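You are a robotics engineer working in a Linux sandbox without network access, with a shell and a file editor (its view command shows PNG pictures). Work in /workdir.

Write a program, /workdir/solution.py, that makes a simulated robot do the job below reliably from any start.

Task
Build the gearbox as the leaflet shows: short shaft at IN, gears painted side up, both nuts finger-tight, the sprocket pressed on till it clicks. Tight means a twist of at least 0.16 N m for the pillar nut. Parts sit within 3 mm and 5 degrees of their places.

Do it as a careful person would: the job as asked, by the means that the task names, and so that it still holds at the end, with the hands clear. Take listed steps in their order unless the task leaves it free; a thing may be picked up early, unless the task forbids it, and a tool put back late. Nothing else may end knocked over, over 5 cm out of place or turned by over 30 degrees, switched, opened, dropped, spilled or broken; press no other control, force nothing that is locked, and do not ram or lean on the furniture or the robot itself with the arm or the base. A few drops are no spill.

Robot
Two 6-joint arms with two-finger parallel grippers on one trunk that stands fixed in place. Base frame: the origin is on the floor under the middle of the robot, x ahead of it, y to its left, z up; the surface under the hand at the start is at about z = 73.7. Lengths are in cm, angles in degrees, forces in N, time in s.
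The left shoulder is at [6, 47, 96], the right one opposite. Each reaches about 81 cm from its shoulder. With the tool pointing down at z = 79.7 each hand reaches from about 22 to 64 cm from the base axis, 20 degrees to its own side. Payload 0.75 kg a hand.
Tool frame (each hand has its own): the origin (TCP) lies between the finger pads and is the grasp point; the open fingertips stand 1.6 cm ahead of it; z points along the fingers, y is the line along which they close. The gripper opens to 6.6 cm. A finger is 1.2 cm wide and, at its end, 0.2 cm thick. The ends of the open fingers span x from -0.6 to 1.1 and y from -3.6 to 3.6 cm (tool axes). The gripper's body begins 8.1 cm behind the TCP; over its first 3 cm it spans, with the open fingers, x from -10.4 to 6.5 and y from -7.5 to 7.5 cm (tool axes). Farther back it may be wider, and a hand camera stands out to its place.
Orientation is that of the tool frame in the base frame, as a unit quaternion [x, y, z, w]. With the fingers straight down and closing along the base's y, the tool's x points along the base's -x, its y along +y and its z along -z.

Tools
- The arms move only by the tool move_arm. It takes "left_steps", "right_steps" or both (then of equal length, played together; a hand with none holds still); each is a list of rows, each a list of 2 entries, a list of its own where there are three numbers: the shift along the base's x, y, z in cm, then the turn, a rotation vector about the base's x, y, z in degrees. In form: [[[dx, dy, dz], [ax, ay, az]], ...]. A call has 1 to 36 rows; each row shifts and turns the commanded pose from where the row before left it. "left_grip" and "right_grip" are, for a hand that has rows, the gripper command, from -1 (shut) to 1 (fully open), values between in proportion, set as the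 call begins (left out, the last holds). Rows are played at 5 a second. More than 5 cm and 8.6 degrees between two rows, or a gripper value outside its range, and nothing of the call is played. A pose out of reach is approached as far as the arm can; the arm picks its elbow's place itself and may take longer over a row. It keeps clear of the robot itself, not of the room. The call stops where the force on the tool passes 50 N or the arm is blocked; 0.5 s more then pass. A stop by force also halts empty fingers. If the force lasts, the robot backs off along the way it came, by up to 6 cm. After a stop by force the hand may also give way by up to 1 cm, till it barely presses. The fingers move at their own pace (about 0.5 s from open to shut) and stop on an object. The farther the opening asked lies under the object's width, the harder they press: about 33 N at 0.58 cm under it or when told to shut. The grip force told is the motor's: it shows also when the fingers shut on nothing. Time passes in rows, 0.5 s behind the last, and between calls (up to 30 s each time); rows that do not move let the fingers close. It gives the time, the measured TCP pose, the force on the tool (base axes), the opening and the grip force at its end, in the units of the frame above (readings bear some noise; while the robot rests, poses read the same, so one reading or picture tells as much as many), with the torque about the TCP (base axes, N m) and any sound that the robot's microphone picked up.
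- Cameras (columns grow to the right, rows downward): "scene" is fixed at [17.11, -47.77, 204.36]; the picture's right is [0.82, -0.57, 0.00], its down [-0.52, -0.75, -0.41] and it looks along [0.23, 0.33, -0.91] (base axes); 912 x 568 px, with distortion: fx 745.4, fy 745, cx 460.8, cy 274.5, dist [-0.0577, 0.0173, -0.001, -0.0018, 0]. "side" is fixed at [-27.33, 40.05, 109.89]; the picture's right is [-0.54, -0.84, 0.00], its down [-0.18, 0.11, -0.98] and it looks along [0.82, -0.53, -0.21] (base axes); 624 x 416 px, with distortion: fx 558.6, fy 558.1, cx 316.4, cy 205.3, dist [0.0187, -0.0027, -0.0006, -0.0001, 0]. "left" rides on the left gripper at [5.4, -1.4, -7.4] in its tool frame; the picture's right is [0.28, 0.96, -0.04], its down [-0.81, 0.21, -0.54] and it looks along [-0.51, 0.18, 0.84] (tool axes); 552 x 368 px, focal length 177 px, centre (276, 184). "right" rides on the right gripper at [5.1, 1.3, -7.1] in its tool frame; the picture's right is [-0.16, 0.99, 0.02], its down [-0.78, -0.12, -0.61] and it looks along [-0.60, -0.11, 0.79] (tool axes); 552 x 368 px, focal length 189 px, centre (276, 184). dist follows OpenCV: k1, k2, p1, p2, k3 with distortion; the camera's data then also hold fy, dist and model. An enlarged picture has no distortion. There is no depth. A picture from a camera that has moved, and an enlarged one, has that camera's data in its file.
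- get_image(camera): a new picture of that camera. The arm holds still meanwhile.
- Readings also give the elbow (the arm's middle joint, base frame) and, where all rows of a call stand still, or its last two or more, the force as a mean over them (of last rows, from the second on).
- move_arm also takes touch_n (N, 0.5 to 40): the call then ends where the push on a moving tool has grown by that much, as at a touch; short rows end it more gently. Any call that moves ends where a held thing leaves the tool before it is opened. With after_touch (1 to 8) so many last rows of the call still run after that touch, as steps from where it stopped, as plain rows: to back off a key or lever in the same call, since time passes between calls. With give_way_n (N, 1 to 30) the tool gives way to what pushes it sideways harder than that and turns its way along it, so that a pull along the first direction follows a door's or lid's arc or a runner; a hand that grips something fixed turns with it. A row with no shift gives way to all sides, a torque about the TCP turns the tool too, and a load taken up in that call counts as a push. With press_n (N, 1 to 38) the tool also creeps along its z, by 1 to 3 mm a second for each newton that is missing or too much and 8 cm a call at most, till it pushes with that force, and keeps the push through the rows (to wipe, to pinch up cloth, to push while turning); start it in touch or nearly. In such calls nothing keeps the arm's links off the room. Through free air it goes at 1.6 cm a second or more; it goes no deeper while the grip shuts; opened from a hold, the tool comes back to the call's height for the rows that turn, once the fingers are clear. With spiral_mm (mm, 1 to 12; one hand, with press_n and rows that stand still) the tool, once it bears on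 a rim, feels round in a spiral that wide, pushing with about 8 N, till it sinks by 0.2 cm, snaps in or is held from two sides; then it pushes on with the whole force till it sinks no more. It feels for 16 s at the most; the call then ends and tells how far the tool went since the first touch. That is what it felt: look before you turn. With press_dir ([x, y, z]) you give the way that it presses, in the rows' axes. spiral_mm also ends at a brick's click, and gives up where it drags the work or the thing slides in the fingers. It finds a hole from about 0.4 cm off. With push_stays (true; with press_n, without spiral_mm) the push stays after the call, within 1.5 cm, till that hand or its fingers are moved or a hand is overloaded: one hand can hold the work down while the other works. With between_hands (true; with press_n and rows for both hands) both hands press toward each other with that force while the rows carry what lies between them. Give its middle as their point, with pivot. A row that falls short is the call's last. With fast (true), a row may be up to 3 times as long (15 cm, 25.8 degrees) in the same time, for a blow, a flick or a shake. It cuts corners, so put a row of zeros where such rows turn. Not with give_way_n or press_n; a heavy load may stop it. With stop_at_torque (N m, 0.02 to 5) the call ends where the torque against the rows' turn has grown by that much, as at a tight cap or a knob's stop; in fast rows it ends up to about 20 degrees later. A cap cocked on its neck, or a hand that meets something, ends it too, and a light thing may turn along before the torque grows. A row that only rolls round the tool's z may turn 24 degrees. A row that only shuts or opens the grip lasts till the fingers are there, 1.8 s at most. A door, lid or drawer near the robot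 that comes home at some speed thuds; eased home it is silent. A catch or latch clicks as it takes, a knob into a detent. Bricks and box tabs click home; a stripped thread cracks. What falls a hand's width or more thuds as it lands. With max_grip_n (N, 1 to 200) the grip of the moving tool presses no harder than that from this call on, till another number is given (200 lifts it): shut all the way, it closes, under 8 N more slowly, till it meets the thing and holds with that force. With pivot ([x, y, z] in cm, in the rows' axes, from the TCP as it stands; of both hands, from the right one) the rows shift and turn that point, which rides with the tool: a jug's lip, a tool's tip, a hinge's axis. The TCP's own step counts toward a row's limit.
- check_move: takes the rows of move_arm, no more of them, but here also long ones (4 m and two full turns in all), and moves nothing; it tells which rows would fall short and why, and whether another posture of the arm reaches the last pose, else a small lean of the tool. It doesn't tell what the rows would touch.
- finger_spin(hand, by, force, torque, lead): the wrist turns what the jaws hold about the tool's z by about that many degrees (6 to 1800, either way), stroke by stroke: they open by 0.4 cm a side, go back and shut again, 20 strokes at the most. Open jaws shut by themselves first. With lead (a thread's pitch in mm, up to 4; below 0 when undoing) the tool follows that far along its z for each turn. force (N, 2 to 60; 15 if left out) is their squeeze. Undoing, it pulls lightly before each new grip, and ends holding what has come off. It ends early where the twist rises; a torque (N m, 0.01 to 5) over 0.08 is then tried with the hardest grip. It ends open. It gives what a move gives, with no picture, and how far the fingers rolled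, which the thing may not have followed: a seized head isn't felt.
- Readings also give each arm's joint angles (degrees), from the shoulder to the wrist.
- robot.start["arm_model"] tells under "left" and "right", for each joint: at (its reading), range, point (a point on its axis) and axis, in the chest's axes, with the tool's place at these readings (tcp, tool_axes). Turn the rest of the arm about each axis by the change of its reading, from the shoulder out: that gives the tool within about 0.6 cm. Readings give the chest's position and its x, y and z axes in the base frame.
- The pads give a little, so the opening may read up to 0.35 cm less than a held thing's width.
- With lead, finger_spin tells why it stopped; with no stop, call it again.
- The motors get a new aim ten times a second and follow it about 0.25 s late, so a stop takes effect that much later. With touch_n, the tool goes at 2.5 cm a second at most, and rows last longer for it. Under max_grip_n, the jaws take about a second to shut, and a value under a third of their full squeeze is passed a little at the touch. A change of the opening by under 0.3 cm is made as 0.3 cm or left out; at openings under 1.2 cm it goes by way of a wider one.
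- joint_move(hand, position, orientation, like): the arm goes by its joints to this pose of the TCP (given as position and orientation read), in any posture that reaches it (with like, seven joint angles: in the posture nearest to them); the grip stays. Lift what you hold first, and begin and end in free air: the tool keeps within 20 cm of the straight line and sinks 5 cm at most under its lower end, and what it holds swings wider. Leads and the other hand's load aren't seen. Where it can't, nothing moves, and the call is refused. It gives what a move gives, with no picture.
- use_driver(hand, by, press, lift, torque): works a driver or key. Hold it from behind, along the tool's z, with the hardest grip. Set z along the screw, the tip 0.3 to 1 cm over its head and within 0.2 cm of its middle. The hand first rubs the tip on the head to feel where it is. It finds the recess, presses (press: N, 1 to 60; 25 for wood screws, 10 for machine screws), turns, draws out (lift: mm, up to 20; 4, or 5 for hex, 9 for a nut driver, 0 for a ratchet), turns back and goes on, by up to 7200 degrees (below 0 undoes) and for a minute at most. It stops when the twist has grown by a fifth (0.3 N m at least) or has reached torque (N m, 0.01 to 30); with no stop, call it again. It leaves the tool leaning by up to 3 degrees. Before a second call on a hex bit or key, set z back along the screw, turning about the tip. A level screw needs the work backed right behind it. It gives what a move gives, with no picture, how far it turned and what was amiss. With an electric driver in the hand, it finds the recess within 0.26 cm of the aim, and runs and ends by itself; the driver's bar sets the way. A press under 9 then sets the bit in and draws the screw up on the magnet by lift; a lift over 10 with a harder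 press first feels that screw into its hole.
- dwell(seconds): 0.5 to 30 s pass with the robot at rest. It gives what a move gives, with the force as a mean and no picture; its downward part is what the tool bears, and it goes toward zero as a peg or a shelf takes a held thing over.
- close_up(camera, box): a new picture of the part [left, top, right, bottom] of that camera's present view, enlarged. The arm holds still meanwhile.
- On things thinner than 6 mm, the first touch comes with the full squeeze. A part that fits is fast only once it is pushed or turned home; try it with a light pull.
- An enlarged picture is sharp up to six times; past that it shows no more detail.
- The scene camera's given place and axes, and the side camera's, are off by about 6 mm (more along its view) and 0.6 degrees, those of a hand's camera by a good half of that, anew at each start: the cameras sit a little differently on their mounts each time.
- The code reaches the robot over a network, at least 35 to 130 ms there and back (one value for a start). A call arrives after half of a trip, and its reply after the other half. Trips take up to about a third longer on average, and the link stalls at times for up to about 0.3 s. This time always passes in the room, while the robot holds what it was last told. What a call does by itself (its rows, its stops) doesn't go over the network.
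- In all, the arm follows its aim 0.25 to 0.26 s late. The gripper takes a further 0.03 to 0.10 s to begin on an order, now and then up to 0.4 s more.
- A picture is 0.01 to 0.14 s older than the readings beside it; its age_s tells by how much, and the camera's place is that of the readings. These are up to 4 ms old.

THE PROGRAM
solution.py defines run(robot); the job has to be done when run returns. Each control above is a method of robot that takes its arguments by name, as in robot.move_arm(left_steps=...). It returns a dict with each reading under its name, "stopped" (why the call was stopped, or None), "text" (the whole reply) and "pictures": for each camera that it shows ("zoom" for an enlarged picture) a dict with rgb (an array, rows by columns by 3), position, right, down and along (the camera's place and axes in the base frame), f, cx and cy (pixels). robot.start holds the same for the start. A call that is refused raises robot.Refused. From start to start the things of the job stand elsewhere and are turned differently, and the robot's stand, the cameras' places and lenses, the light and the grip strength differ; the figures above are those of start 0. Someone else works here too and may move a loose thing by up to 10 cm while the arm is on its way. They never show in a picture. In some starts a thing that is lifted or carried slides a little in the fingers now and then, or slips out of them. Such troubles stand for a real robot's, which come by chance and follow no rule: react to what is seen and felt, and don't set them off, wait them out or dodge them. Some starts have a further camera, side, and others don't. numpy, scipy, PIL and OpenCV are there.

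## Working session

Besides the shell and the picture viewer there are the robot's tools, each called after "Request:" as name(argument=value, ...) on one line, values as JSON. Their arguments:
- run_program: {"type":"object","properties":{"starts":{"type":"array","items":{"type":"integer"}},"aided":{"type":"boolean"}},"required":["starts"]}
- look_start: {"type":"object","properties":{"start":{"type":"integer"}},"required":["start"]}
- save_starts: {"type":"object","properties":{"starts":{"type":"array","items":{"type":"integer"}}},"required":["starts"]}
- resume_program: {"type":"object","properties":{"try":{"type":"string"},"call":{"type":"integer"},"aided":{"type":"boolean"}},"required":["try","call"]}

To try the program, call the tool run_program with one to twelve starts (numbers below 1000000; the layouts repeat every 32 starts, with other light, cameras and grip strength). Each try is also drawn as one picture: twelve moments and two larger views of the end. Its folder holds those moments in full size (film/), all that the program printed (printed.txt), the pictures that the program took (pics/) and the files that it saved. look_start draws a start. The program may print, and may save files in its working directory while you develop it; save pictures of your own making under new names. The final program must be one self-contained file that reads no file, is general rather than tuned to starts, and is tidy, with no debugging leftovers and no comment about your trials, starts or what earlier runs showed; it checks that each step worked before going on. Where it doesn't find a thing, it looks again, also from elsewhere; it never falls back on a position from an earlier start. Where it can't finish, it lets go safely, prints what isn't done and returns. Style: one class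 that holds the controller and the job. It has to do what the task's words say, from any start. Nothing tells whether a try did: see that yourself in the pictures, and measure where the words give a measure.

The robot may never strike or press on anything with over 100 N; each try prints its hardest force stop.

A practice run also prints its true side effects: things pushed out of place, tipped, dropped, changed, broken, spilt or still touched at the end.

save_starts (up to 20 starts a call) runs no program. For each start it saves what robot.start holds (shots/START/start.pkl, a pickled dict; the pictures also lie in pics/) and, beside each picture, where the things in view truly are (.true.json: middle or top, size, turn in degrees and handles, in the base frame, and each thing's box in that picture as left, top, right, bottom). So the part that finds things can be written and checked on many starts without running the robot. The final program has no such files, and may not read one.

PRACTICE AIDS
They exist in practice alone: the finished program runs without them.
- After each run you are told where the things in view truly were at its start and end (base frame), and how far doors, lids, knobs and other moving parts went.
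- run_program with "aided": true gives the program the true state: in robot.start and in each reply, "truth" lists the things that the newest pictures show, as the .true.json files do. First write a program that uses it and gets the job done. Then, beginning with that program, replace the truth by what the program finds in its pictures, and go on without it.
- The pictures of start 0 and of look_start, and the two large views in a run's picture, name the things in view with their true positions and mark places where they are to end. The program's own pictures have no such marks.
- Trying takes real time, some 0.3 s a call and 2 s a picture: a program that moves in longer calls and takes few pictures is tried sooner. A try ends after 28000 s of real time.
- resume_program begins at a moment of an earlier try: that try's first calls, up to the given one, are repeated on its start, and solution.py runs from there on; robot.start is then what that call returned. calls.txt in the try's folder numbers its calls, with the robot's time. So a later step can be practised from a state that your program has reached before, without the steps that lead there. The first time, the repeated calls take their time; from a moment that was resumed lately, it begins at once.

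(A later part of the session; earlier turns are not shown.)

```bash
cd /workdir && cat src/10_head.py src/20_math.py src/25_edges* src/30_models*
```

```text
"""Builds the gearbox of the leaflet.  Lengths are in cm, angles in degrees.

The housing lies at the edge of the arms' reach, so parts are held with the tool leaning about its
closing line and the hand camera on top, from where it looks straight down on the fingertips.  The
arms' readings are only a first guess: every grasp and every fit is lined up by matching the edges
of the parts and of the housing in the hand camera's pictures.
"""
import re
from types import SimpleNamespace as Record

import cv2
import numpy as np
from scipy import ndimage
from scipy.spatial.transform import Rotation

SIDE = {"left": 1, "right": -1}
UP = np.array([0.0, 0.0, 1.0])


def turn(vector):
    return cv2.Rodrigues(np.radians(np.asarray(vector, float)))[0]


def turn_of(matrix):
    return Rotation.from_matrix(matrix[:3, :3]).as_rotvec(degrees=True)


def pose(place=(0, 0, 0), axes=np.eye(3)):
    frame = np.eye(4)
    frame[:3, :3], frame[:3, 3] = axes, place
    return frame


def about_y(angle):
    return pose(axes=turn([0, angle, 0]))


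def about_z(angle):
    return pose(axes=turn([0, 0, angle]))


def inverse(frame):
    return pose(-frame[:3, :3].T @ frame[:3, 3], frame[:3, :3].T)


def carry(frame, points):
    return np.asarray(points, float) @ frame[:3, :3].T + frame[:3, 3]


def raised(frame, height):
    return pose(UP * height) @ frame


def heading(vector):
    return np.degrees(np.arctan2(vector[1], vector[0]))


def wrap(angle, period=360):
    return (angle + period / 2) % period - period / 2


def length(vectors):
    return np.linalg.norm(vectors, axis=-1)


def between(first, second, share):
    """The pose that lies a share of the way from the first pose to the second."""
    swing = turn_of(second @ inverse(first))
    place = first[:3, 3] + share * (second[:3, 3] - first[:3, 3])
    return pose(place, turn(share * swing) @ first[:3, :3])


# An edge model has a row for each sample: its point, its tangent (the inside lies to the left, seen
# from above) and the colour mix in which the inside is the brighter side.
ANY, LIGHT, DARK = (0, 0, 0), (0.33, 0.34, 0.33), (-0.33, -0.34, -0.33)
RED, YELLOW, BLUE = (0.7, -0.4, -0.3), (0.45, 0.25, -0.7), (-0.45, -0.25, 0.7)


def edge_rows(points, tangents, tone):
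    return np.hstack([points, np.broadcast_to(tangents, points.shape), np.broadcast_to(tone, points.shape)])


def moved(rows, frame):
    return np.hstack([carry(frame, rows[:, :3]), rows[:, 3:6] @ frame[:3, :3].T, rows[:, 6:]])


def circle(radius, z, tone=ANY, centre=(0, 0), count=36):
    angle = np.arange(count) * 2 * np.pi / count
    out = np.stack([np.cos(angle), np.sin(angle), 0 * angle], 1)
    return edge_rows(radius * out + [*centre, z], np.cross(UP, out), tone)


def line(start, end, tone=ANY, count=10):
    start, end = np.array(start, float), np.array(end, float)
    shares = (np.arange(count)[:, None] + 0.5) / count
    return edge_rows(start + shares * (end - start), (end - start) / length(end - start), tone)


def oblong(half_x, half_y, z, tone=ANY, centre=(0, 0), trim=0.0, counts=(10, 20)):
    rows = []
    for sign in (1, -1):
        for ends, count in zip(([[half_x - trim, half_y], [trim - half_x, half_y]],
                                [[half_x, trim - half_y], [half_x, half_y - trim]]), counts):
            rows.append(line(*[(*(sign * np.array(end) + centre), z) for end in ends], tone, count))
    return np.vstack(rows)


def flanks(radius, low, high, eye, tone=ANY, centre=(0, 0), count=8):
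    """The two outlines of an upright cylinder."""
    toward = eye[:2] - centre
    spread = np.degrees(np.arccos(min(1.0, radius / max(length(toward), 1e-6))))
    rows = []
    for sign, ends in ((1, (low, high)), (-1, (high, low))):
        foot = turn([0, 0, heading(toward) + sign * spread])[:2, 0] * radius + centre
        rows.append(line((*foot, ends[0]), (*foot, ends[1]), tone, count if spread > 25 else 0))
    return np.vstack(rows)


def solid(x, y, radius, low, high, half=(0, 0), yaw=0):
    """An upright prism: a rectangle of the given half sides, grown all round by the radius."""
    return np.array([x, y, radius, low, high, *half, yaw], float)


def set_up(solids, frame, scale):
    """The solids of a thing, scaled and moved to its pose."""
    placed = np.array(solids) * ([scale] * 7 + [1])
    placed[:, :2] = carry(frame, placed[:, :3] * [1, 1, 0])[:, :2]
    return placed + [0, 0, 0, frame[2, 3], frame[2, 3], 0, 0, heading(frame[:3, 0])]


def outside(solids, points):
    """How far the points lie beside and above each solid, with the solids along the last axis."""
    x, y, radius, _, high, half_x, half_y, yaw = np.transpose(solids)
    dx, dy = points[..., 0] - x, points[..., 1] - y
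    cos, sin = np.cos(np.radians(yaw)), np.sin(np.radians(yaw))
    u, v = np.abs(cos * dx + sin * dy) - half_x, np.abs(cos * dy - sin * dx) - half_y
    beside = np.hypot(np.maximum(u, 0), np.maximum(v, 0)) + np.minimum(np.maximum(u, v), 0) - radius
    return beside, points[..., 2] - high


def distance_to(solids, points):
    """Each point's distance to the nearest solid; below zero inside one."""
    beside, above = outside(solids, points[:, None])
    gaps = np.hypot(np.maximum(beside, 0), np.maximum(above, 0)) + np.minimum(np.maximum(beside, above), 0)
    return gaps.min(1, initial=9)


def in_sight(rows, eye, solids):
    """The rows of an edge model that no solid hides."""
    if not len(solids):
        return rows
    solids = np.array(solids)
    start, ray = rows[:, None, :3], (eye - rows[:, :3])[:, None]
    low, high = (np.clip((solids[:, k] - start[..., 2]) / ray[..., 2], 0, 1) for k in (3, 4))
    shares = low + np.linspace(0, 1, 9)[:, None, None] * (high - low)
    beside = outside(solids, start + shares[..., None] * ray)[0]
    return rows[~((beside < -0.02) & (high - low > 0.004)).any((0, 2))]


def view_of(picture):
    axes = np.stack([picture["right"], picture["down"], picture["along"]], 1)
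    focal = np.array([picture["f"], picture.get("fy", picture["f"])])
    centre = np.array([picture["cx"], picture["cy"]]) - 0.5
    image = cv2.GaussianBlur(picture["rgb"].astype(np.float32), (0, 0), 0.8)
    if "dist" in picture:
        lens = np.array([[focal[0], 0, centre[0]], [0, focal[1], centre[1]], [0, 0, 1]])
        image = cv2.undistort(image, lens, np.array(picture["dist"], float))
    return Record(image=image, frame=pose(picture["position"], Rotation.from_matrix(axes).as_matrix()),
                  focal=focal, centre=centre, masked=np.full(image.shape[:2], np.inf))


def project(view, points):
    """Pixels of points that are given in the camera's frame."""
    return points[..., :2] / np.maximum(points[..., 2:], 0.3) * view.focal + view.centre


def sample(image, pixels):
    flat = pixels.reshape(-1, pixels.shape[-2], 2).astype(np.float32)
    values = cv2.remap(image, flat, None, cv2.INTER_LINEAR, borderMode=cv2.BORDER_REPLICATE)
    return values.reshape(pixels.shape[:-1] + image.shape[2:])


def masking(view, points, distance=0.0):
    """The view without what lies in the points' outline and beyond a distance."""
    outline = cv2.convexHull(np.round(project(view, np.reshape(points, (-1, 3)))).astype(np.int32))
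    cover = cv2.fillConvexPoly(np.zeros(view.masked.shape, np.uint8), outline, 1)
    cover = cv2.polylines(cover, [outline], True, 1, 7)
    return Record(**{**vars(view), "masked": np.where(cover, np.minimum(view.masked, distance), view.masked)})


def visible(view, points):
    pixels, last = project(view, points), np.array(view.masked.shape[::-1]) - 1
    index = np.clip(np.round(pixels), 0, last).astype(int)
    inside = ((pixels > 3) & (pixels < last - 3)).all(-1) & (points[..., 2] > 1)
    return inside & (length(points) < view.masked[index[..., 1], index[..., 0]])


def draw_model(view, rows, frame):
    """Pixels, outward normals and rows of the model's samples that lie in the usable picture."""
    points = carry(frame, rows[:, :3])
    pixels = project(view, points)
    along = project(view, points + 0.01 * rows[:, 3:6] @ frame[:3, :3].T) - pixels
    along /= length(along)[:, None] + 1e-9
    keep = visible(view, points)
    return pixels[keep], along[keep, ::-1] * [-1, 1], rows[keep]


def contrast(change, tones):
    """Strength of colour changes in the wanted mix; any change counts where no mix is given."""
    return np.where(tones.any(-1), (change * tones).sum(-1), 0.58 * length(change))


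def find_edges(view, pixels, normals, tones, reach):
    """Offset along each normal to the likeliest edge, and its strength."""
    steps = np.arange(-int(reach) - 2, int(reach) + 3)
    across = np.array([-2.0, 0.0, 2.0])[:, None, None, None] * (normals[:, ::-1] * [1, -1])[:, None]
    colours = sample(view.image, pixels[:, None] + steps[:, None] * normals[:, None] + across).mean(0)
    response = contrast(colours[:, :-2] - colours[:, 2:], tones[:, None])
    left, middle, right = response[:, :-2], response[:, 1:-1], response[:, 2:]
    peaks = np.where((middle >= left) & (middle > right), np.maximum(middle, 0), 0)
    best = np.argmax(np.sqrt(peaks) * np.exp(-(steps[2:-2] / reach) ** 2), 1)
    left, middle, right, peak = (a[np.arange(len(best)), best] for a in (left, middle, right, peaks))
    return steps[2:-2][best] + np.clip(0.5 * (right - left) / (2 * middle - left - right + 1e-6), -0.5, 0.5), peak


def fit_edges(views, model, frame, freedom, reaches=(8, 5, 3, 2), prior=None):
    """Refines a thing's pose in the camera's frame.  `model` gives its edges as seen from a point, and
    `freedom` says how far it may shift and turn from the prior, along and about its own axes."""
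    prior = frame if prior is None else prior
    pull = np.diag(1 / np.square(freedom))
    support, normal_matrix = 0.0, pull
    for reach in reaches:
        rows = model(inverse(frame)[:3, 3])
        slopes, offsets, strengths = [np.zeros((0, 6))], [[]], [[]]
        for view in views:
            pixels, normals, seen = draw_model(view, rows, frame)
            if not len(seen):
                continue
            offset, strength = find_edges(view, pixels, normals, seen[:, 6:9], reach)
            points = carry(frame, seen[:, :3])
            side = normals * view.focal / points[:, 2:]
            way = np.column_stack([side, -(side * points[:, :2]).sum(1) / points[:, 2]]) @ frame[:3, :3]
            slopes.append(np.hstack([way, np.radians(np.cross(seen[:, :3], way))]))
            offsets.append(offset)
            strengths.append(strength)
        slopes, offsets, strengths = np.vstack(slopes), np.hstack(offsets), np.hstack(strengths)
        if len(offsets) < 12:
            return Record(frame=frame, support=0.0, count=0, spread=np.diag(np.square(freedom)))
        drift = inverse(prior) @ frame
        drift = np.r_[drift[:3, 3], turn_of(drift)]
        step = np.zeros(6)
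        for width in (reach, 0.6 * reach, 0.4 * reach, 0.3 * reach):
            weights = 0.5 * strengths ** 2 / (strengths ** 2 + 60) / (1 + ((offsets - slopes @ step) / width) ** 2) ** 2
            normal_matrix = slopes.T * weights @ slopes + pull
            step = np.linalg.solve(normal_matrix, slopes.T @ (weights * offsets) - pull @ drift)
        frame = frame @ pose(step[:3], turn(step[3:]))
        support = np.mean((np.abs(offsets - slopes @ step) < 1.0) & (strengths > 4))
    return Record(frame=frame, support=support, count=len(offsets), spread=np.linalg.inv(normal_matrix))


def plan_of(views, frame, half, step):
    """The pictures laid onto the xy plane of a frame, as far as `half` from its origin; later ones lie on top."""
    counts = np.round(np.broadcast_to(half, 2) / step).astype(int)
    grid = np.mgrid[-counts[0]:counts[0] + 1, -counts[1]:counts[1] + 1, :1][..., 0].transpose(1, 2, 0) * step
    image, seen = np.zeros(grid.shape, np.float32), np.zeros(grid.shape[:2], bool)
    points = carry(frame, grid)
    for view in views:
        if visible(view, points[::6, ::6]).any():
            inside = visible(view, points)
            blur = 0.4 * step * view.focal[0] / np.median(points[inside, 2])
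            colours = sample(cv2.GaussianBlur(view.image, (0, 0), blur), project(view, points))
            exposure = (image[inside & seen].sum(0) + 1e4) / (colours[inside & seen].sum(0) + 1e4)
            image[inside] = colours[inside] * exposure
            seen |= inside
    seen = ndimage.binary_erosion(seen)
    return Record(image=image, slopes=np.array(np.gradient(image, axis=(0, 1))) * seen[..., None], seen=seen,
                  frame=frame, grid=grid, step=step, eye=inverse(frame)[:3, 3], layers={})


def match_edges(plan, rows):
    """For each place of a plan, the share of the model's edges that show if the model is shifted there."""
    flat = [plan.eye[:2] + (points[:, :2] - plan.eye[:2]) * plan.eye[2] / (plan.eye[2] - points[:, 2:])
            for points in (rows[:, :3], rows[:, :3] + 0.01 * rows[:, 3:6])]
    sectors = np.round((heading((flat[1] - flat[0]).T) + 90) / 15).astype(int) % 24
    total, count = np.zeros((2, *plan.seen.shape), np.float32)
    for shift, sector, tone in zip(np.round(flat[0] / plan.step).astype(int), sectors, rows[:, 6:9]):
        key = (sector, *tone)
        if key not in plan.layers:
            slopes = (plan.slopes @ tone.astype(np.float32))[..., None] if tone.any() else 0.58 * plan.slopes
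            inward = np.tensordot(turn([0, 0, 15 * sector])[:2, 0].astype(np.float32), slopes, 1)
            agreement = (inward * (np.abs(inward) if tone.any() else inward)).sum(-1) / ((slopes ** 2).sum((0, 3)) + 6)
            plan.layers[key] = np.maximum(agreement, 0) ** 2
        source, target = (tuple(slice(max(k, 0), max(size + min(k, 0), 0)) for k, size in zip(way, total.shape))
                          for way in (shift, -shift))
        total[target] += plan.layers[key][source]
        count[target] += plan.seen[source]
    return total / np.maximum(count, 0.6 * len(rows) + 1)



def matches(plan, model, level, reach, yaws):
    """The best poses, in the camera's frame, of a thing whose foot is `level` under a plan; the best first."""
    stances = [pose(-UP * level) @ about_z(yaw) for yaw in yaws]
    scores = np.array([match_edges(plan, moved(model(carry(inverse(stance), plan.eye)), stance)) for stance in stances])
    best = scores.max(0) * (np.abs(plan.grid) <= reach).all(-1)
    peaks = np.argwhere((best == ndimage.maximum_filter(best, int(1.6 / plan.step))) & (best > 0))
    return [Record(score=best[i, j], frame=plan.frame @ pose(plan.grid[i, j]) @ stances[scores[:, i, j].argmax()])
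            for i, j in sorted([*peaks, (0, 0)], key=lambda peak: -best[tuple(peak)])[:4]]


def paint_of(colour):
    hue, saturation, _ = cv2.cvtColor(np.float32([[colour]]), cv2.COLOR_RGB2HSV)[0, 0]
    for paint, middle, spread, least in ((RED, -5, 28, 0.3), (YELLOW, 50, 27, 0.22), (BLUE, 220, 35, 0.36)):
        if abs(wrap(hue - middle)) < spread and saturation > least:
            return paint
    return ANY


# The kit's measures hold at its largest size; the scale of the kit at hand is measured.  The housing's
# frame lies on the table under its middle, with y pointing to IN.
IN, OUT, STUD = 2.1, -2.1, 7.4
DECK, PILLAR_TOP, STUD_TOP = 3.2, 8.3, 10.7
HOUSING_SOLIDS = [solid(0, 0, 0, 0, 0.5, (5.7, 11.2)), solid(0, 0, 0.5, 0, 2.7, (3.67, 8.29)),
                  solid(0, 0, 0, 0, DECK, (3.7, 8.3))]
HOUSING_SOLIDS += [solid(0, y, 1.09, DECK, PILLAR_TOP - 0.03) for y in (STUD, -STUD)]
HOUSING_SOLIDS += [solid(0, y, 0.38, PILLAR_TOP, STUD_TOP - 0.1) for y in (STUD, -STUD)]
HOUSING_SOLIDS += [solid(x, y, 0.5, 0, 0.95) for x in (4.755, -4.755) for y in (10.255, -10.255)]
RIB_SOLID = solid(0, 0, 0, 0, 2.75, (4.7, 7.7))
HOLDER_SOLIDS = [solid(0, 0, 0, 0, 2.55, (1.8, 5.0)), solid(0, 0, 0, 0, 0.55, (3.7, 1.15))]
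SOCKETS = [(0, 2.8, 0.42), (0, -2.8, 0.42)]
LEAFLET_SOLIDS = [solid(9.5 + step, 0, 0, 0, 3 * step + 2.5, (9.5 - step, 23)) for step in range(9)]


def housing_edges(eye):
    rows = [oblong(5.7, 11.2, 0.5, ANY, trim=0.3), oblong(4.17, 8.79, 2.74, LIGHT, trim=0.8)]
    for sign in (1, -1):
        seat, pillar = (0, sign * IN), (0, sign * STUD)
        rows += [circle(0.51, 0.95, LIGHT, (sign * 4.755, y), 12) for y in (10.255, -10.255)]
        rows += [circle(1.485, DECK, YELLOW, seat), circle(0.72, DECK, BLUE, seat, 16),
                 circle(1.092, 8.28, ANY, pillar, 24), flanks(1.092, DECK, 8.28, eye, ANY, pillar),
                 circle(0.4, 10.6, ANY, pillar, 12), flanks(0.38, 8.3, 10.1, eye, DARK, pillar)]
        for y in np.arange(-3, 4) * 2.5:
            for ends in ([[4.68, -0.1], [4.68, 0.1]], [[4.3, -0.18], [4.55, -0.18]], [[4.55, 0.18], [4.3, 0.18]]):
                rows.append(line(*[(sign * dx, y + sign * dy, 2.75) for dx, dy in ends], LIGHT, 1))
    return np.vstack(rows)


def holder_edges(_):
    rows = [oblong(1.81, 5.02, 2.55, YELLOW, trim=0.2)]
    for sign in (1, -1):
        rows += [circle(0.95, 2.88, BLUE, (0, sign * 2.8), 16), circle(0.46, 0.57, LIGHT, (sign * 3.0, 0), 12)]
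    return np.vstack(rows)


def variant(kind, **changes):
    return Record(**{**vars(kind), **changes})


def assume(part, guise, frame):
    vars(part).update(vars(guise), frame=frame)


def upright(part):
    return variant(part, **vars(part.guises[0]))


# A kind of part is gripped across its `width` at the point `nip`, with one of its `leans` (the best first).  It looks
# the same every `period` degrees (0: all round), and shows its `paint` on the ring `face` (radius, height).  If it has
# fallen over, it is righted by a `roll` about the closing line and let go at the height `drop`.  A place where the
# share `hint` of its edges shows is worth a closer look, and there it counts as seen with the share `proof`.
STANDING = Record(paint=ANY, period=0, hint=0.46, proof=0.4, leans=(30, 24, 35, 17, 40, 10, 46, 53, 60), roll=0, drop=0)


def as_load(part):
    """A part that is only moved on the table: it is taken by its middle, and the tool may also lean backward."""
    return variant(part, nip=part.nip * UP, leans=STANDING.leans + (-25, -32, -40))


def teeth(count, z, root, waist, tip, samples):
    """A ring of teeth, given by the radius and half width of a tooth at three places."""
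    corners = [(radius, sign * half, z) for sign in (-1, 1) for radius, half in (root, waist, tip)[::-sign]]
    tooth = np.vstack([line(*corners[k:k + 2], ANY, 1 if k == 2 else samples) for k in (0, 2, 4)])
    return np.vstack([moved(tooth, about_z(360 * k / count)) for k in range(count)])


def silhouette(cylinders, eye, tone):
    rows = []
    for radius, low, high in cylinders:
        rows.append(flanks(radius, low, high, eye, tone, count=int(np.clip(7 * (high - low), 2, 22))))
        for z, sign in ((low, -1), (high, 1)):
            rim = circle(radius, z, np.multiply(tone, np.sign(eye[2] - z)), count=24)
            facing = np.cos(np.radians(heading(rim[:, :2].T) - heading(eye)))
            rows.append(rim[facing * sign * np.sign(eye[2] - z) < -0.3])
    return np.vstack(rows)


def lying(kind, cylinders, axis, tilt=0, hint=0.46):
    """A round part on its side, with its top toward y and its axis at a height."""
    rest = pose((0, kind.nip[2] - kind.height / 2, axis), turn([-90 - tilt, 0, 0])) @ pose(-kind.nip)
    paint = kind.paint if kind.shape == "nut" else ANY
    inside = [solid(0, 0, radius - 0.01, low + 0.01, high - 0.01) for radius, low, high in cylinders]

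    def edges(eye):
        eye = carry(inverse(rest), eye)
        rows = silhouette(cylinders, eye, paint)
        way = eye - rows[:, :3]
        beyond = rows[:, None, :3] + np.linspace(-2, 2, 41)[:, None] * (way / length(way)[:, None])[:, None]
        beside, above = outside(inside, beyond[..., None, :])
        return moved(rows[~((beside < 0) & (above < 0) & (beyond[..., 2:] > np.array(inside)[:, 3])).any((1, 2))], rest)

    body = solid(0, 0, 0, 0, 0.9 * axis, (0.4 * kind.width, kind.height / 2 - 0.15))
    return variant(kind, edges=edges, height=axis, nip=carry(rest, kind.nip) - UP * 0.25, face=(0.4, 1.5 * axis),
                   paint=paint, solids=[body], period=360, leans=(-46, -50, -40, -33), roll=90 + tilt,
                   hint=hint, proof=hint - 0.16)


def upside_down(kind, rows, **changes):
    solids = [solid(0, 0, radius, kind.height - high, kind.height - low - 0.05)
              for _, _, radius, low, high, *_ in kind.solids]
    kind = variant(kind, edges=lambda eye: rows, solids=solids, leans=(44, 38, 30), roll=-118, drop=3.8, hint=0.46)
    return variant(kind, **changes)


def shaft_guises(name, height):
    def edges(eye):
        return np.vstack([circle(0.95, 2.47), circle(0.45, height, LIGHT, count=24), circle(0.6, height - 0.15),
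                          flanks(0.6, 2.5, height - 0.2, eye, count=14), flanks(0.6, 0.2, 2.2, eye, count=4)])
    kind = variant(STANDING, name=name, shape="shaft", edges=edges, height=height, width=1.2, nip=UP * (height - 1.7),
                   face=(0.3, height), solids=[solid(0, 0, 0.59, 0, height - 0.15), solid(0, 0, 0.95, 2.2, 2.47)])
    return [kind, lying(kind, [(0.6, 0.03, height - 0.03), (0.95, 2.2, 2.47)], 0.69, 3)]


def gear_guises(name, count, tone):
    pitch = 0.07 * count
    rows = np.vstack([circle(pitch - 0.214, 1.11, tone, count=48), circle(0.96, 1.25, np.negative(tone)),
                      circle(0.722, 1.4, DARK, count=24)])
    kind = variant(STANDING, name=name, shape="gear", edges=lambda eye: rows, height=1.4, width=2 * pitch,
                   nip=UP * 0.55, face=(pitch / 2 + 0.39, 1.11), paint=tone, hint=0.6, proof=0.7,
                   solids=[solid(0, 0, pitch + 0.12, 0.3, 1.1), solid(0, 0, 0.95, 0, 1.25)])
    tooth = (pitch - 0.12, 0.15), (pitch + 0.1, 0.06), (pitch + 0.13, 0.04)
    back = np.vstack([circle(0.722, 1.4, DARK), teeth(count, 1.4, *tooth, 1)])
    return [kind, upside_down(kind, back, period=360 / count, paint=ANY),
            lying(kind, [(pitch + 0.05, 0, 1.1), (0.92, 1.1, 1.4)], pitch, hint=0.6)]


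def bearing_guises():
    rows = np.vstack([circle(1.4, 1.16), circle(1.166, 1.3, DARK), circle(0.904, 1.3, LIGHT),
                      circle(0.62, 1.2, DARK, count=24)])
    kind = variant(STANDING, name="bearing", shape="bearing", edges=lambda eye: rows, height=1.3, width=2.8,
                   nip=UP * 0.5, face=(1.28, 1.3), hint=0.6, proof=0.5, solids=[solid(0, 0, 1.4, 0, 1.16)])
    return [kind, lying(kind, [(1.39, 0.06, 1.24)], 1.4)]


def plate_guises():
    rows = np.vstack([oblong(2.08, 8.56, 1.2, LIGHT, trim=0.2, counts=(8, 30))]
                     + [circle(1.505, 1.2, DARK, (0, y), 30) for y in (IN, OUT)]
                     + [circle(0.585, 1.2, DARK, (0, y), 20) for y in (STUD, -STUD)])
    return [variant(STANDING, name="plate", shape="plate", edges=lambda eye: rows, height=1.2, width=4.2, nip=UP * 0.5,
                    period=180, face=(0.3, 1.2), solids=[solid(0, 0, 0, 0, 1.2, (2.1, 8.6))])]


def nut_guises():
    rows = np.vstack([circle(0.622, 1.4, LIGHT), circle(0.397, 1.4, DARK), circle(0.845, 0.1, YELLOW)])
    kind = variant(STANDING, name="nut", shape="nut", edges=lambda eye: rows, height=1.4, width=1.5, nip=UP * 0.7,
                   face=(0.51, 1.4), paint=YELLOW, proof=0.45,
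                   solids=[solid(0, 0, 0.72, 0.3, 1.35), solid(0, 0, 0.84, 0, 0.1)])
    back = np.vstack([circle(0.845, 1.4, YELLOW), circle(0.38, 1.4, DARK)])
    return [kind, upside_down(kind, back, width=1.6, nip=UP * 0.8, roll=-90, drop=0.5),
            lying(kind, [(0.68, 0.22, 1.36), (0.845, 0, 0.2)], 0.78, 3)]


def sprocket_guises():
    tooth = (1.75, 0.32), (2.05, 0.22), (2.32, 0.1)
    rows = np.vstack([circle(0.72, 1.5, DARK, count=20), circle(1.171, 1.5, LIGHT, count=28),
                      teeth(14, 0.48, *tooth, 2)])
    kind = variant(STANDING, name="sprocket", shape="sprocket", edges=lambda eye: rows, height=1.5, width=2.5,
                   nip=UP * 0.85, period=360 / 14, face=(1.45, 0.5),
                   solids=[solid(0, 0, 2.3, 0, 0.4), solid(0, 0, 1.25, 0, 1.4)])
    back = np.vstack([circle(0.72, 1.5, DARK, count=20), teeth(14, 1.5, *tooth, 2)])
    return [kind, upside_down(kind, back, width=4.5, nip=UP * 0.9)]


def finger_corners(opening, sign, back):
    """A finger's cross-section at some distance from its tip: near outer, near inner, far inner, far outer."""
    near, far = 0.809 + 0.196 * back, -0.186 - 0.353 * back
    inner, outer = sign * (opening / 2 + np.array([-0.011 + 0.098 * back, 0.16 + 0.448 * back]))
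    return np.array([[x, y, 1.634 - back] for x, y in ((near, outer), (near, inner), (far, inner), (far, outer))])


def finger_root(opening, sign):
    profile = ((1.7, -3.2), (2.15, -3.6), (2.35, -4.4), (2.0, -7.0), (-2.5, -7.0), (-2.3, -3.2))
    return np.array([[x, sign * (opening / 2 + y), z] for x, z in profile for y in (0.65, 2.7)])


def finger_edges(opening):
    rows = []
    for sign in (1, -1):
        tip, root = finger_corners(opening, sign, 0), finger_corners(opening, sign, 2.5)
        for ends, count in (((root[0], tip[0]), 16), ((tip[1], tip[2]), 6), ((tip[2], root[2]), 16)):
            rows.append(line(*ends[::sign], DARK, count))
    return np.vstack(rows)


def gripper_balls(opening, camera):
    """Balls (x, y, z, radius) in the tool's frame that cover the gripper, with a margin away from the tips."""
    balls = [(*camera, 1.9)]
    for sign in (1, -1):
        for back in (0, 0.5, 1, 1.6, 2.3, 3, 3.8, 4.6, 5.4):
            corners = finger_corners(opening, sign, back)
            balls += [(*point, 0.05 * back) for point in np.vstack([corners, (corners + np.roll(corners, 1, 0)) / 2])]
        balls += [(x, sign * (opening / 2 + 2), z, 1.6) for x in (-1.6, 0, 1.6) for z in (-4.8, -6.8)]
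        balls += [(x * (1.9 - 0.1 * y), sign * y, -9.2, 1.7) for x in (-1, 0, 1) for y in (0.9, 2.7, 4.6, 6.5)]
        balls += [(x, sign * 1.2, z, 1.7) for x, z in ((-3.5, -11.5), (-6, -12.8), (-8, -12), (-10.1, -10.9),
                                                       (-10.8, -12.3), (-8.5, -14))]
    balls += [(0, 0, z, 4) for z in (-13, -16.5, -20)]
    return np.array(balls)
```

```bash
cd /workdir && cat src/40_motion* src/50_plan*
```

```text
BENCH = pose((48, -2, 74))
NIP = np.array([0.25, 0, 1.634])
HEEL = np.array([-0.186, 0, 1.634])
STIFFNESS = np.array([1.7, 2.5, 4.0, 0.45, 0.7, 0.36])
PARKED = np.array([88, -25, 115, 0, 90, 60.0])
WAITING = np.array([-8, -25, 112, 15, 70, 100.0])
PLATFORM = solid(-3, 0, 0.5, 0, 83.4, (20, 60))
LOOKOUTS = [(4, 18, 0), (-12, 18, 0), (-14, 0, 0), (-12, -22, 0), (4, -22, 0), (7, -2, 0), (18, 26, 0), (15, -32, 0)]
PUSH_FITS = ("bearing", "nut", "sprocket")
AWKWARD, HOPELESS = 5.0, 11.0
LIFT = 3 * UP
RUN_UP = 0.9
LEAD = 0.125 / 360
TIGHT = 0.16
# How far off the housing's place and turn, the kit's scale, and each arm's joint zeros and flex may be at first.
FIRST_DOUBT = np.diag(np.square([1, 1, 1, 1.5, 0.02] + 2 * [0.8, 0.8, 0.8, 2.2, 2.2, 2.2, 0, 0.3, 0.3, 0.3, 0.2, 0]))
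Setback = RuntimeError


def leaning(place, toward, lean):
    """The tool's pose with its fingertips at a place, pointing down and leaning toward a heading."""
    return pose(place) @ about_z(toward) @ about_y(-lean) @ np.diag([1.0, -1, -1, 1]) @ pose(-NIP)


class GearboxBuilder:
    def __init__(self, robot):
        self.robot = robot
        self.state = robot.start
        self.arms = [self.describe_arm(hand) for hand in SIDE]
        self.mishaps = (Setback, robot.Refused, ValueError)
        self.housing, self.scale, self.doubt = BENCH, 0.965, FIRST_DOUBT
        self.scene, self.fixtures, self.clutter, self.misleading = None, [], np.zeros((0, 8)), []
        self.before = self.latest = None
        self.able, self.busy, self.clicked, self.upset = [], None, False, set()
        kinds = [(shaft_guises("short shaft", 8.45), IN, 1.0), (shaft_guises("long shaft", 10.05), OUT, 1.0),
                 (gear_guises("small red gear", 22, RED), IN, 3.5),
                 (gear_guises("large red gear", 38, RED), OUT, 3.5),
                 (gear_guises("large yellow gear", 36, YELLOW), IN, 4.9),
                 (gear_guises("small yellow gear", 24, YELLOW), OUT, 4.9),
                 (gear_guises("small blue gear", 25, BLUE), IN, 6.3),
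                 (gear_guises("large blue gear", 35, BLUE), OUT, 6.3),
                 (bearing_guises(), IN, 7.7), (bearing_guises(), OUT, 7.7), (plate_guises(), 0, PILLAR_TOP),
                 (nut_guises(), STUD, 9.5), (nut_guises(), -STUD, 9.5), (sprocket_guises(), OUT, 9.85)]
        self.parts = [variant(guises[0], guises=guises, seat=np.array([0, y, z]), frame=None, socket=None,
                              stage="loose", misses=[]) for guises, y, z in kinds]

    # ------------------------------------------------------------------ arms

    def call(self, name, **arguments):
        reply = getattr(self.robot, name)(**arguments)
        if "left_position" in reply:
            self.state = reply
        self.clicked |= bool(re.search(r"heard:.*(snap|click)", reply["text"]))
        return reply

    def describe_arm(self, hand):
        model = self.robot.start["arm_model"][hand]
        points = np.array(model["point"])
        arm = Record(
            hand=hand, side=SIDE[hand], shoulder=points[1] + self.state["chest position"],
            limits=np.delete(model["range"], 2, 0), upper=length(points[3] - points[1]),
            fore=length(points[5] - points[3]), wrist=length(model["tcp"] - points[5]), crank=11.23,
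            errors=np.r_[np.zeros(7), 0.2, np.zeros(4)], bias=np.zeros(6), slack=np.zeros(6), push=0.0,
            held=None, hold=None, lens=None, adrift=True)
        arm.mount = inverse(self.reading(arm)) @ view_of(self.robot.start["pictures"][hand]).frame
        arm.command = self.reading(arm)
        return arm

    def anchor(self, arm):
        """Sets the arm's commanded pose anew, which is not known at the start or after a stop."""
        aim = raised(self.reading(arm), 1.0)
        try:
            reply = self.call("joint_move", hand=arm.hand, position=aim[:3, 3].tolist(),
                              orientation=Rotation.from_matrix(aim[:3, :3]).as_quat().tolist(),
                              like=list(self.state[arm.hand + "_joint angles"]))
        except self.robot.Refused:
            self.note("anchor refused")
            return
        if not reply["stopped"]:
            arm.command, arm.bias, arm.adrift = aim, np.zeros(6), False

    def reading(self, arm):
        axes = Rotation.from_quat(self.state[arm.hand + "_orientation"]).as_matrix()
        return pose(self.state[arm.hand + "_position"], axes)

    def opening(self, arm):
        return self.state[arm.hand + "_opening"]

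    def motors(self, arm):
        solved = self.solve(arm, self.reading(arm))
        return np.delete(self.state[arm.hand + "_joint angles"], 2) if solved is None else solved

    def angles(self, arm):
        """The true joint angles: those of the motors, with the measured errors added."""
        motors = self.motors(arm)
        return motors + arm.errors[:6] + arm.errors[6:] * self.loads(arm, motors)

    def tool(self, arm):
        return self.forward(arm, self.angles(arm))

    @staticmethod
    def links(arm, angles):
        """Frames of the shoulder, elbow, wrist and tool."""
        shoulder = pose(arm.shoulder) @ about_z(-arm.side * angles[0])
        elbow = shoulder @ about_y(angles[1] + arm.crank) @ pose(UP * arm.upper)
        wrist = elbow @ about_y(angles[2] - arm.crank) @ pose(UP * arm.fore) @ about_z(-arm.side * angles[3])
        tool = wrist @ about_y(angles[4]) @ pose(UP * arm.wrist) @ about_z(-arm.side * angles[5])
        return shoulder, elbow, wrist, tool

    def forward(self, arm, angles):
        return self.links(arm, angles)[3]

    @staticmethod
    def solve(arm, tool):
        """Joint angles that put the tool at a pose, or None beyond reach."""
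        wrist = tool[:3, 3] - arm.wrist * tool[:3, 2] - arm.shoulder
        span = length(wrist)
        if not 8 < span < arm.upper + arm.fore:
            return None
        bend = np.arccos((span ** 2 - arm.upper ** 2 - arm.fore ** 2) / (2 * arm.upper * arm.fore))
        rise = np.arccos((span ** 2 + arm.upper ** 2 - arm.fore ** 2) / (2 * arm.upper * span))
        upper, bend = np.degrees([np.arccos(wrist[2] / span) - rise, bend])
        rest = (about_z(heading(wrist)) @ about_y(upper + bend)).T @ tool
        return np.array([-arm.side * heading(wrist), upper - arm.crank, bend + arm.crank,
                         -arm.side * heading(rest[:2, 2]), np.degrees(np.arccos(np.clip(rest[2, 2], -1, 1))),
                         -arm.side * heading([-rest[2, 0], rest[2, 1]])])

    def loads(self, arm, angles):
        """The share of its greatest load that the arm's weight puts on each joint."""
        shoulder, elbow, wrist, tool = self.links(arm, angles)
        upper, fore, hand = (np.cross(UP, b[:3, 3] - a[:3, 3])
                             for a, b in ((shoulder, elbow), (elbow, wrist), (wrist, tool)))
        return np.array([0, (upper + 0.7 * fore + 0.22 * hand) @ shoulder[:3, 1] / 50,
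                         (fore + 0.32 * hand) @ shoulder[:3, 1] / 32,
                         -arm.side * hand @ wrist[:3, 2] / 20, hand @ wrist[:3, 1] / 20, 0])

    def give(self, arm, angles):
        """How far each joint sags under the arm's weight, and the half width of its friction band."""
        loads = self.loads(arm, angles)
        band = np.array([0.27, 0.2 + 0.67 * abs(loads[1]), 0.35, 0.17, 0.12, 0.25])
        return loads * [0, 1.43, 0.7, 0.4, 0.24, 0], band

    def strain(self, arm, angles, push):
        """How far the joints must be aimed past their places to push down with so many newtons."""
        shoulder, elbow, wrist, tool = self.links(arm, angles)
        axes = np.array([-arm.side * UP, shoulder[:3, 1], elbow[:3, 1],
                         -arm.side * wrist[:3, 2], wrist[:3, 1], -arm.side * tool[:3, 2]])
        levers = carry(tool, NIP) - [frame[:3, 3] for frame in (shoulder, shoulder, elbow, wrist, wrist, tool)]
        return -push * np.cross(axes, levers)[:, 2] / 100 / STIFFNESS

    def aim_for(self, arm, angles):
        """The pose to command for some joint angles: past them by as much as sag, friction and effort hold back."""
        sag, band = self.give(arm, angles)
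        motors = angles - arm.errors[:6] - arm.errors[6:] * self.loads(arm, angles)
        return self.forward(arm, motors - sag - arm.bias + band * arm.slack + self.strain(arm, angles, arm.push))

    def play(self, arm, path, grip=None, free=True, push=0.0, **options):
        """Moves the joints along a path while the downward push grows or fades; tells whether the twist stopped it."""
        previous, rows = self.angles(arm), []
        for angles, arm.push in zip(path, np.linspace(arm.push, push, len(path) + 1)[1:]):
            arm.slack = np.clip(0.5 * arm.slack + (angles - previous) / 0.08, -1, 1)
            aim = self.aim_for(arm, angles)
            shift, swing = aim[:3, 3] - arm.command[:3, 3], turn_of(aim @ inverse(arm.command))
            pieces = int(max(length(shift) / 4.8, length(swing) / 8.4)) + 1
            rows += [[(shift / pieces).tolist(), (swing / pieces).tolist()]] * pieces
            previous, arm.command = angles, aim
        for first in range(0, len(rows), 36):
            if self.send(arm, rows[first:first + 36], grip, **options):
                return True
        if length(turn_of(self.tool(arm) @ inverse(self.forward(arm, previous)))) > 15:
            self.lose_track()
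            raise Setback("the arm doesn't follow")
        if free and not push and not arm.adrift:
            miss, band = self.angles(arm) - previous, self.give(arm, previous)[1]
            beyond = miss - band * arm.slack - np.clip(miss - band * arm.slack, -band, band)
            arm.bias = np.clip(arm.bias + 0.5 * np.where(np.abs(arm.slack) > 0.9, miss, beyond), -1.6, 1.6)
        return False

    def send(self, arm, rows, grip, **options):
        if grip is not None:
            options[arm.hand + "_grip"] = float(np.clip(grip / 3.3 - 1, -1, 1))
        stop = self.call("move_arm", **{arm.hand + "_steps": rows}, **options)["stopped"]
        if stop:
            self.lose_track()
            if "torque grew" not in stop:
                raise Setback(stop)
        return bool(stop)

    def lose_track(self):
        for arm in self.arms:
            arm.slack, arm.push, arm.adrift = np.zeros(6), 0.0, True
            arm.command = self.aim_for(arm, self.angles(arm))

    @staticmethod
    def sweep(start, end):
        count = int(np.abs(end - start) @ [1.6, 1.4, 1.0, 0.7, 0.7, 0.7] / 7) + 2
        return [start + share * (end - start) for share in np.linspace(0, 1, count + 1)[1:]]

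    def joints_for(self, arm, tool):
        """Joint angles for a pose, which is leaned about the fingertips if it lies just beyond reach."""
        wrist = tool[:3, 3] - arm.wrist * tool[:3, 2] - arm.shoulder
        axis = np.cross(tool[:3, 2], wrist / length(wrist))
        lean = np.degrees(axis * max(length(wrist) + 0.3 - arm.upper - arm.fore, 0) / (arm.wrist * axis @ axis))
        angles = self.solve(arm, tool @ pose(NIP, turn(lean @ tool[:3, :3])) @ pose(-NIP))
        if angles is None or length(lean) > 5:
            raise Setback("a move is out of reach")
        return angles

    def straight(self, arm, start, end, step=1.0):
        count = int(max(length(end[:3, 3] - start[:3, 3]) / step, length(turn_of(end @ inverse(start))) / 5)) + 1
        return [self.joints_for(arm, between(start, end, share)) for share in np.linspace(0, 1, count + 1)[1:]]

    def slide_to(self, arm, target, step=1.0, **options):
        """Moves the tool along a straight line."""
        return self.play(arm, self.straight(arm, self.tool(arm), target, step), **options)

    def miss(self, arm, target, point=NIP):
        return carry(self.tool(arm), point) - carry(target, point)

    def settle_at(self, arm, target, beside=0.1, above=0.1, point=NIP, tries=5):
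        """Corrects the tool's pose in free air until a point that rides with it is where it should be."""
        for _ in range(tries):
            miss = self.miss(arm, target, point)
            if length(miss[:2]) < beside and abs(miss[2]) < above:
                return
            self.slide_to(arm, target)

    def set_grip(self, arm, width):
        self.send(arm, [[[0, 0, 0], [0, 0, 0]]] * 2, width)

    # ------------------------------------------------------------------ planning

    def obstacles(self, skip=None):
        return np.vstack([self.solids(skip), set_up([RIB_SOLID], self.housing, self.scale), PLATFORM, *self.fixtures])

    def clearance(self, arm, balls, tool, obstacles):
        """The least gap that the forearm and some balls that ride with the tool leave to obstacles and table."""
        wrist = tool[:3, 3] - arm.wrist * tool[:3, 2]
        elbow = (wrist + arm.shoulder) / 2 + UP * np.sqrt(max(arm.fore ** 2 - length(wrist - arm.shoulder) ** 2 / 4, 0))
        points = np.vstack([carry(tool, balls[:, :3]), np.linspace(wrist, elbow, 7)[1:5]])
        radii = np.r_[balls[:, 3], [3.5] * 4]
        gaps = distance_to(obstacles[outside(obstacles, tool[:3, 3])[0] < 30], points)
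        floor = np.where(radii > 0.1, points[:, 2] - self.housing[2, 3], 9)
        return (np.minimum(gaps, floor) - radii).min()

    def awkwardness(self, arm, tool):
        """A cost that grows as a pose nears the joints' limits, the stretched elbow or the stretched wrist.  Only the
        shoulder, which sags that way by itself, may come close to its limit."""
        angles = self.solve(arm, tool)
        if angles is None:
            return np.inf
        motors = angles - arm.errors[:6]
        least = np.maximum(arm.limits[:, 0], [-180, -180, 22, -150, 10, -180])
        room = np.r_[motors - least, arm.limits[:, 1] - motors]
        if room.min() < 0.4 or np.delete(room, 7).min() < 2.5:
            return np.inf
        return np.sum((8 / np.maximum(room, 2.3 + 0.08 * room)) ** 2) + 0.6 * (angles[5] < 0)

    def barred(self, arm, balls, tool):
        """Whether the arm, which goes by its motors' readings, would stop short of a pose to spare its platform."""
        angles = self.solve(arm, tool)
        believed = tool if angles is None else self.forward(arm, angles - arm.errors[:6])
        return (distance_to([PLATFORM], carry(believed, balls[:, :3])) - balls[:, 3]).min() < 0.1

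    def rate(self, arm, tools, balls, obstacles, bound=np.inf):
        """The cost of passing through some poses, if it is under a bound.  Clutter, whose height is a guess, only
        adds to it."""
        awkwardness = cost = max(self.awkwardness(arm, tool) for tool in (tools[0], tools[-1]))
        for tool in tools:
            gap = self.clearance(arm, balls, tool, obstacles) if cost < bound else -1
            cost = max(cost, awkwardness + 0.25 / (max(gap, 0) + 0.12) - 30 * min(gap, 0) + 60 * min(gap, 0) ** 2)
            if gap < -0.9 or cost >= bound or self.barred(arm, balls, tool):
                return np.inf
        for extra, weight in ((0, 8), (4, 2)):
            room = self.clearance(arm, balls, tools[0], self.clutter + solid(0, 0, 0, 0, extra))
            cost += weight * np.clip(0.5 - room, 0, 2)
        return cost

    @staticmethod
    def hover(arm, tool, height):
        """The tool raised by a height, and drawn toward the shoulder as far as the reach demands."""
        tool = raised(tool, height)
        wrist = tool[:3, 3] - arm.wrist * tool[:3, 2] - arm.shoulder
        excess = max(0, length(wrist[:2]) - np.sqrt((arm.upper + arm.fore - 0.5) ** 2 - wrist[2] ** 2))
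        return pose(-excess * wrist * [1, 1, 0] / length(wrist[:2])) @ tool

    def aloft(self, arm, tool):
        """The tool raised until it clears the gearbox, and so does what it holds."""
        lowest = carry(tool @ arm.hold, self.outline(arm.held))[:, 2].min() if arm.held else carry(tool, NIP)[2]
        return self.hover(arm, tool, max(0, self.housing[2, 3] + 13.5 - lowest))

    def travel(self, arm, target, grip=None):
        """Swings the arm to joint angles, by way of raised poses where the direct way is not clear."""
        if arm.adrift or np.abs(arm.bias).max() > 1.5:
            self.anchor(arm)
        balls = gripper_balls(max(self.opening(arm), grip or 0), arm.mount[:3, 3])
        if arm.held:
            balls = np.vstack([balls, np.insert(carry(arm.hold, self.outline(arm.held)), 3, 0.5, 1)])
        obstacles = np.vstack([self.obstacles(), self.clutter + solid(0, 0, 0, 0, 5)])
        ends, routes = [self.angles(arm), target], []
        for lift, tuck in ((0, 0), (4, 0), (8, 0), (8, 10), (14, 10), (14, 25), (25, 35)):
            stops = [ends[0]] + [end + [0, -lift - 0.5 * tuck, tuck, 0, 0, 0] for end in ends if lift] + [target]
            path = [angles for start, end in zip(stops, stops[1:]) for angles in self.sweep(start, end)]
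            gaps = [self.clearance(arm, balls, self.forward(arm, angles), obstacles) for angles in ends[:1] + path]
            routes.append((min(gaps), path))
            if min(gaps) >= min(2.0, 0.8 * gaps[0], 0.8 * gaps[-1]):
                break
        self.note("travel", arm.hand, len(routes), "%.1f" % max(route[0] for route in routes))
        self.play(arm, max(routes, key=lambda route: route[0])[1], grip)

    def reach_for(self, arm, tool, grip=None):
        """Brings a hand to a pose in free air, after the other one has made way."""
        if self.busy is not None and self.busy is not arm:
            self.travel(self.busy, WAITING)
        self.busy = arm
        self.travel(arm, self.joints_for(arm, tool), grip)

    def outline(self, part):
        """Points on the rims of a part's solids."""
        rims = [oblong(half_x, half_y, z, ANY, (x, y), -0.3, (3, 12)) if half_x else circle(radius, z, count=12)
                for x, y, radius, low, high, half_x, half_y, _ in part.solids for z in (low, high)]
        return np.vstack(rims)[:, :3] * self.scale

    def size_of(self, part):
        return length(self.outline(part)[:, :2]).max()

    def yaws_of(self, part):
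        """The turns at which to look for a part."""
        return np.arange(0, part.period, min(part.period / 6, max(4, 12 / self.size_of(part)))) if part.period else [0]

    def seat_of(self, part):
        return self.housing @ pose(part.seat * self.scale)

    def entry_height(self, part):
        """How far over its seat a part first meets what it goes on or into."""
        top = DECK if part.shape == "shaft" else {IN: 9.45, OUT: 11.05}.get(part.seat[1], STUD_TOP)
        return (top - part.seat[2]) * self.scale

    def grasps(self, part, lean):
        """The ways to grip a part with a lean, in its own frame, each with a cost.  They differ by a turn about the
        part's axis, which is level if the part lies on its side."""
        nip, axis = part.nip * self.scale, pose(UP * part.height * self.scale)
        if part.roll > 0:
            return [(axis @ about_y(bank) @ inverse(axis) @ leaning(nip, 90, lean), (bank / 20) ** 2)
                    for bank in range(-36, 37, 9)]
        return [(leaning(nip, toward, lean), 0) for toward in range(90, 450, 180 if part.period == 180 else 5)]

    def best_grasp(self, arm, part, frame, lean, shift, slack, bound=np.inf):
        """The cost and pose of the best grip on a part that stands at a frame, with room for a shift from there."""
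        width = part.width * self.scale
        balls = np.vstack([gripper_balls(opening, arm.mount[:3, 3]) for opening in (width, min(6.6, width + slack))])
        obstacles = self.obstacles(part)
        tools, extras = zip(*[(frame @ grasp, extra) for grasp, extra in self.grasps(part, lean)])
        costs = np.full(len(tools), np.inf)
        for ease, index in sorted((self.awkwardness(arm, tool), index) for index, tool in enumerate(tools)):
            if ease < min(bound, *costs):
                poses = [pose(share * shift) @ tools[index] for share in (0, 0.5, 1)]
                costs[index] = extras[index] + self.rate(arm, poses, balls, obstacles, min(bound, *costs))
        return costs.min(), tools[costs.argmin()]

    def choose(self, part, start, end, shift=LIFT, relay=False):
        """The hand and lean that best suit both a part's place and the place that it is to go to."""
        options = [Record(cost=np.inf)]
        part, roll = (as_load(part), 0) if relay else (part, part.roll)
        for rank, lean in enumerate(part.leans):
            for arm in self.able if min(option.cost for option in options) > 0.1 * rank ** 2 + 0.8 else ():
                taking, grasp = self.best_grasp(arm, part, start, lean, LIFT, 1.2)
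                if taking < np.inf:
                    taking *= 1 + part.misses.count((arm.hand, lean))
                    placing = self.best_grasp(arm, upright(part) if roll else part, end, lean + roll, shift, 0.6)[0]
                    options.append(Record(cost=taking + 1.5 * placing + 0.1 * rank ** 2, arm=arm, lean=lean, roll=roll,
                                          nip=part.nip, grasp=grasp, end=end))
        return min(options, key=lambda option: option.cost)

    def refine(self, part, plan):
        """Fits a plan to where the part was seen.  In a tight place it also tries narrower fingers, other leans, and
        a grip that is higher up or farther out."""
        outward = turn([0, 0, heading(carry(inverse(part.frame), plan.arm.shoulder))]) @ [-1, 0, 1]
        trials = [(plan.lean + change, 0.3 * offset, 0.8)
                  for offset in (0 * UP, UP, outward) for change in (0, -1, 1, -2, 2, -3, 3, -4, 4)]
        plan.cost, plan.slack, nip = np.inf, 0.8, plan.nip
        for lean, offset, slack in [(plan.lean, 0 * UP, 1.2)] + trials:
            cost, grasp = self.best_grasp(plan.arm, variant(part, nip=nip + offset), part.frame, lean, LIFT, slack)
            cost += 12 * length(offset)
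            if cost < plan.cost:
                vars(plan).update(cost=cost, lean=lean, nip=nip + offset, slack=slack, grasp=grasp)
            if plan.cost < AWKWARD:
                break
        self.note("refine", plan.cost, plan.lean, plan.nip, plan.slack)

    def plan_for(self, part, start):
        if part.roll < 0:
            return Record(cost=np.inf)
        return self.choose(part, start, self.seat_of(part), UP * (self.entry_height(part) + 1.3))

    def hardship(self, part, frame, foreseen=True):
        """The least cost of picking a part up at a pose, if foreseen with the gearbox as it will stand by then."""
        earlier = self.parts[:[each is part for each in self.parts].index(True) * foreseen]
        fixtures, cost, load = self.fixtures, HOPELESS, as_load(part)
        self.fixtures = fixtures + [set_up(each.solids, self.seat_of(each), self.scale) for each in earlier]
        for lean in load.leans:
            for arm in self.able if cost > 1.5 else ():
                cost = min(cost, self.best_grasp(arm, load, frame, lean, LIFT, 1.2, cost)[0])
        self.fixtures = fixtures
        return cost

    def ways_out(self, part, obstacles):
        """Yields each free direction in which a part can slide to a handy place, with its distance and cost."""
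        rim = carry(part.frame, self.outline(part))
        for toward in range(0, 360, 90 if part.period >= 180 else 15):
            way = (part.frame @ about_z(toward))[:3, 0]
            for distance in np.arange(2, 17, 1.5):
                if distance_to(obstacles, rim + distance * way).min() < -0.15:
                    break
                cost = self.hardship(part, pose(distance * way) @ part.frame)
                if cost < (AWKWARD + HOPELESS) / 2:
                    yield way, distance, 2 * cost + 0.5 * distance
                if cost < 1.5:
                    break

    def behind(self, part, way):
        """Where a pusher sets out from to push a part some way."""
        start = pose(-((self.outline(part) @ part.frame[:3, :3].T @ way).max() + 0.6 + RUN_UP) * way) @ part.frame
        return raised(start, self.housing[2, 3] + 0.7 - start[2, 3])

    def plan_raking(self, part, rods):
        """How best to push a part to a handy place: with the shut fingertips, or else with the foot of a rod."""
        tips, plans = variant(part, width=0.2, nip=UP * -0.1, period=0, roll=0), [Record(cost=np.inf)]
        obstacles = np.vstack([self.obstacles(part), self.clutter])
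        for way, distance, cost in sorted(self.ways_out(part, obstacles), key=lambda option: option[2]):
            start = self.behind(part, way)
            for pusher, effort in [(as_load(variant(tips, frame=start)), cost)] + [(rod, cost + 6) for rod in rods]:
                if distance_to(obstacles, start[None, :3, 3])[0] > 0.6 and effort < min(plan.cost for plan in plans):
                    plan = self.choose(pusher, pusher.frame, start, distance * way)
                    plans.append(variant(plan, cost=plan.cost + effort, pusher=pusher, way=way, distance=distance))
        return min(plans, key=lambda plan: plan.cost)

    def free_spots(self, part):
        """Places on the table in front of the housing with room for a part; the most central first."""
        obstacles = np.vstack([self.obstacles(part), self.clutter])
        spots = [self.housing @ pose((x, y, 0)) @ about_z(yaw)
                 for x in np.arange(-19, -8, 2.5) for y in range(-21, 22, 3) for yaw in (0, 180)]
        spots = [spot for spot in spots if outside(obstacles, carry(spot, self.outline(part))[:, None])[0].min() > 2.2]
        return sorted(spots, key=lambda spot: max(length(spot[:3, 3] - arm.shoulder) for arm in self.able))

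    def plan_strokes(self, nut):
        """The hand, lean and range of headings that allow the longest strokes on a nut."""
        seat, obstacles, options = self.seat_of(nut), self.obstacles(nut), []
        for arm in self.able:
            balls = gripper_balls(3.4, arm.mount[:3, 3])
            headings = heading(seat[:3, 3] - arm.shoulder) + np.arange(5, 360, 5)
            for lean in (0, -12, -19, -26, -32, -38, -44):
                tools = [leaning(carry(seat, UP * 0.6), toward, lean) for toward in headings]
                costs = np.array([self.rate(arm, [tool, raised(tool, 2)], balls, obstacles) for tool in tools])
                runs, count = ndimage.label(costs < 4)
                for run in (headings[runs == k + 1] for k in range(count)):
                    span = min(300, (run[-1] - run[0] - 24) // 60 * 60)
                    options.append(Record(arm=arm, lean=lean, span=span, first=run.mean() + span / 2 + 12))
        best = max(options, key=lambda option: option.span + option.lean, default=Record(span=0))
        if best.span < 60:
            raise Setback("the nut is out of reach for turning")
        return best
```

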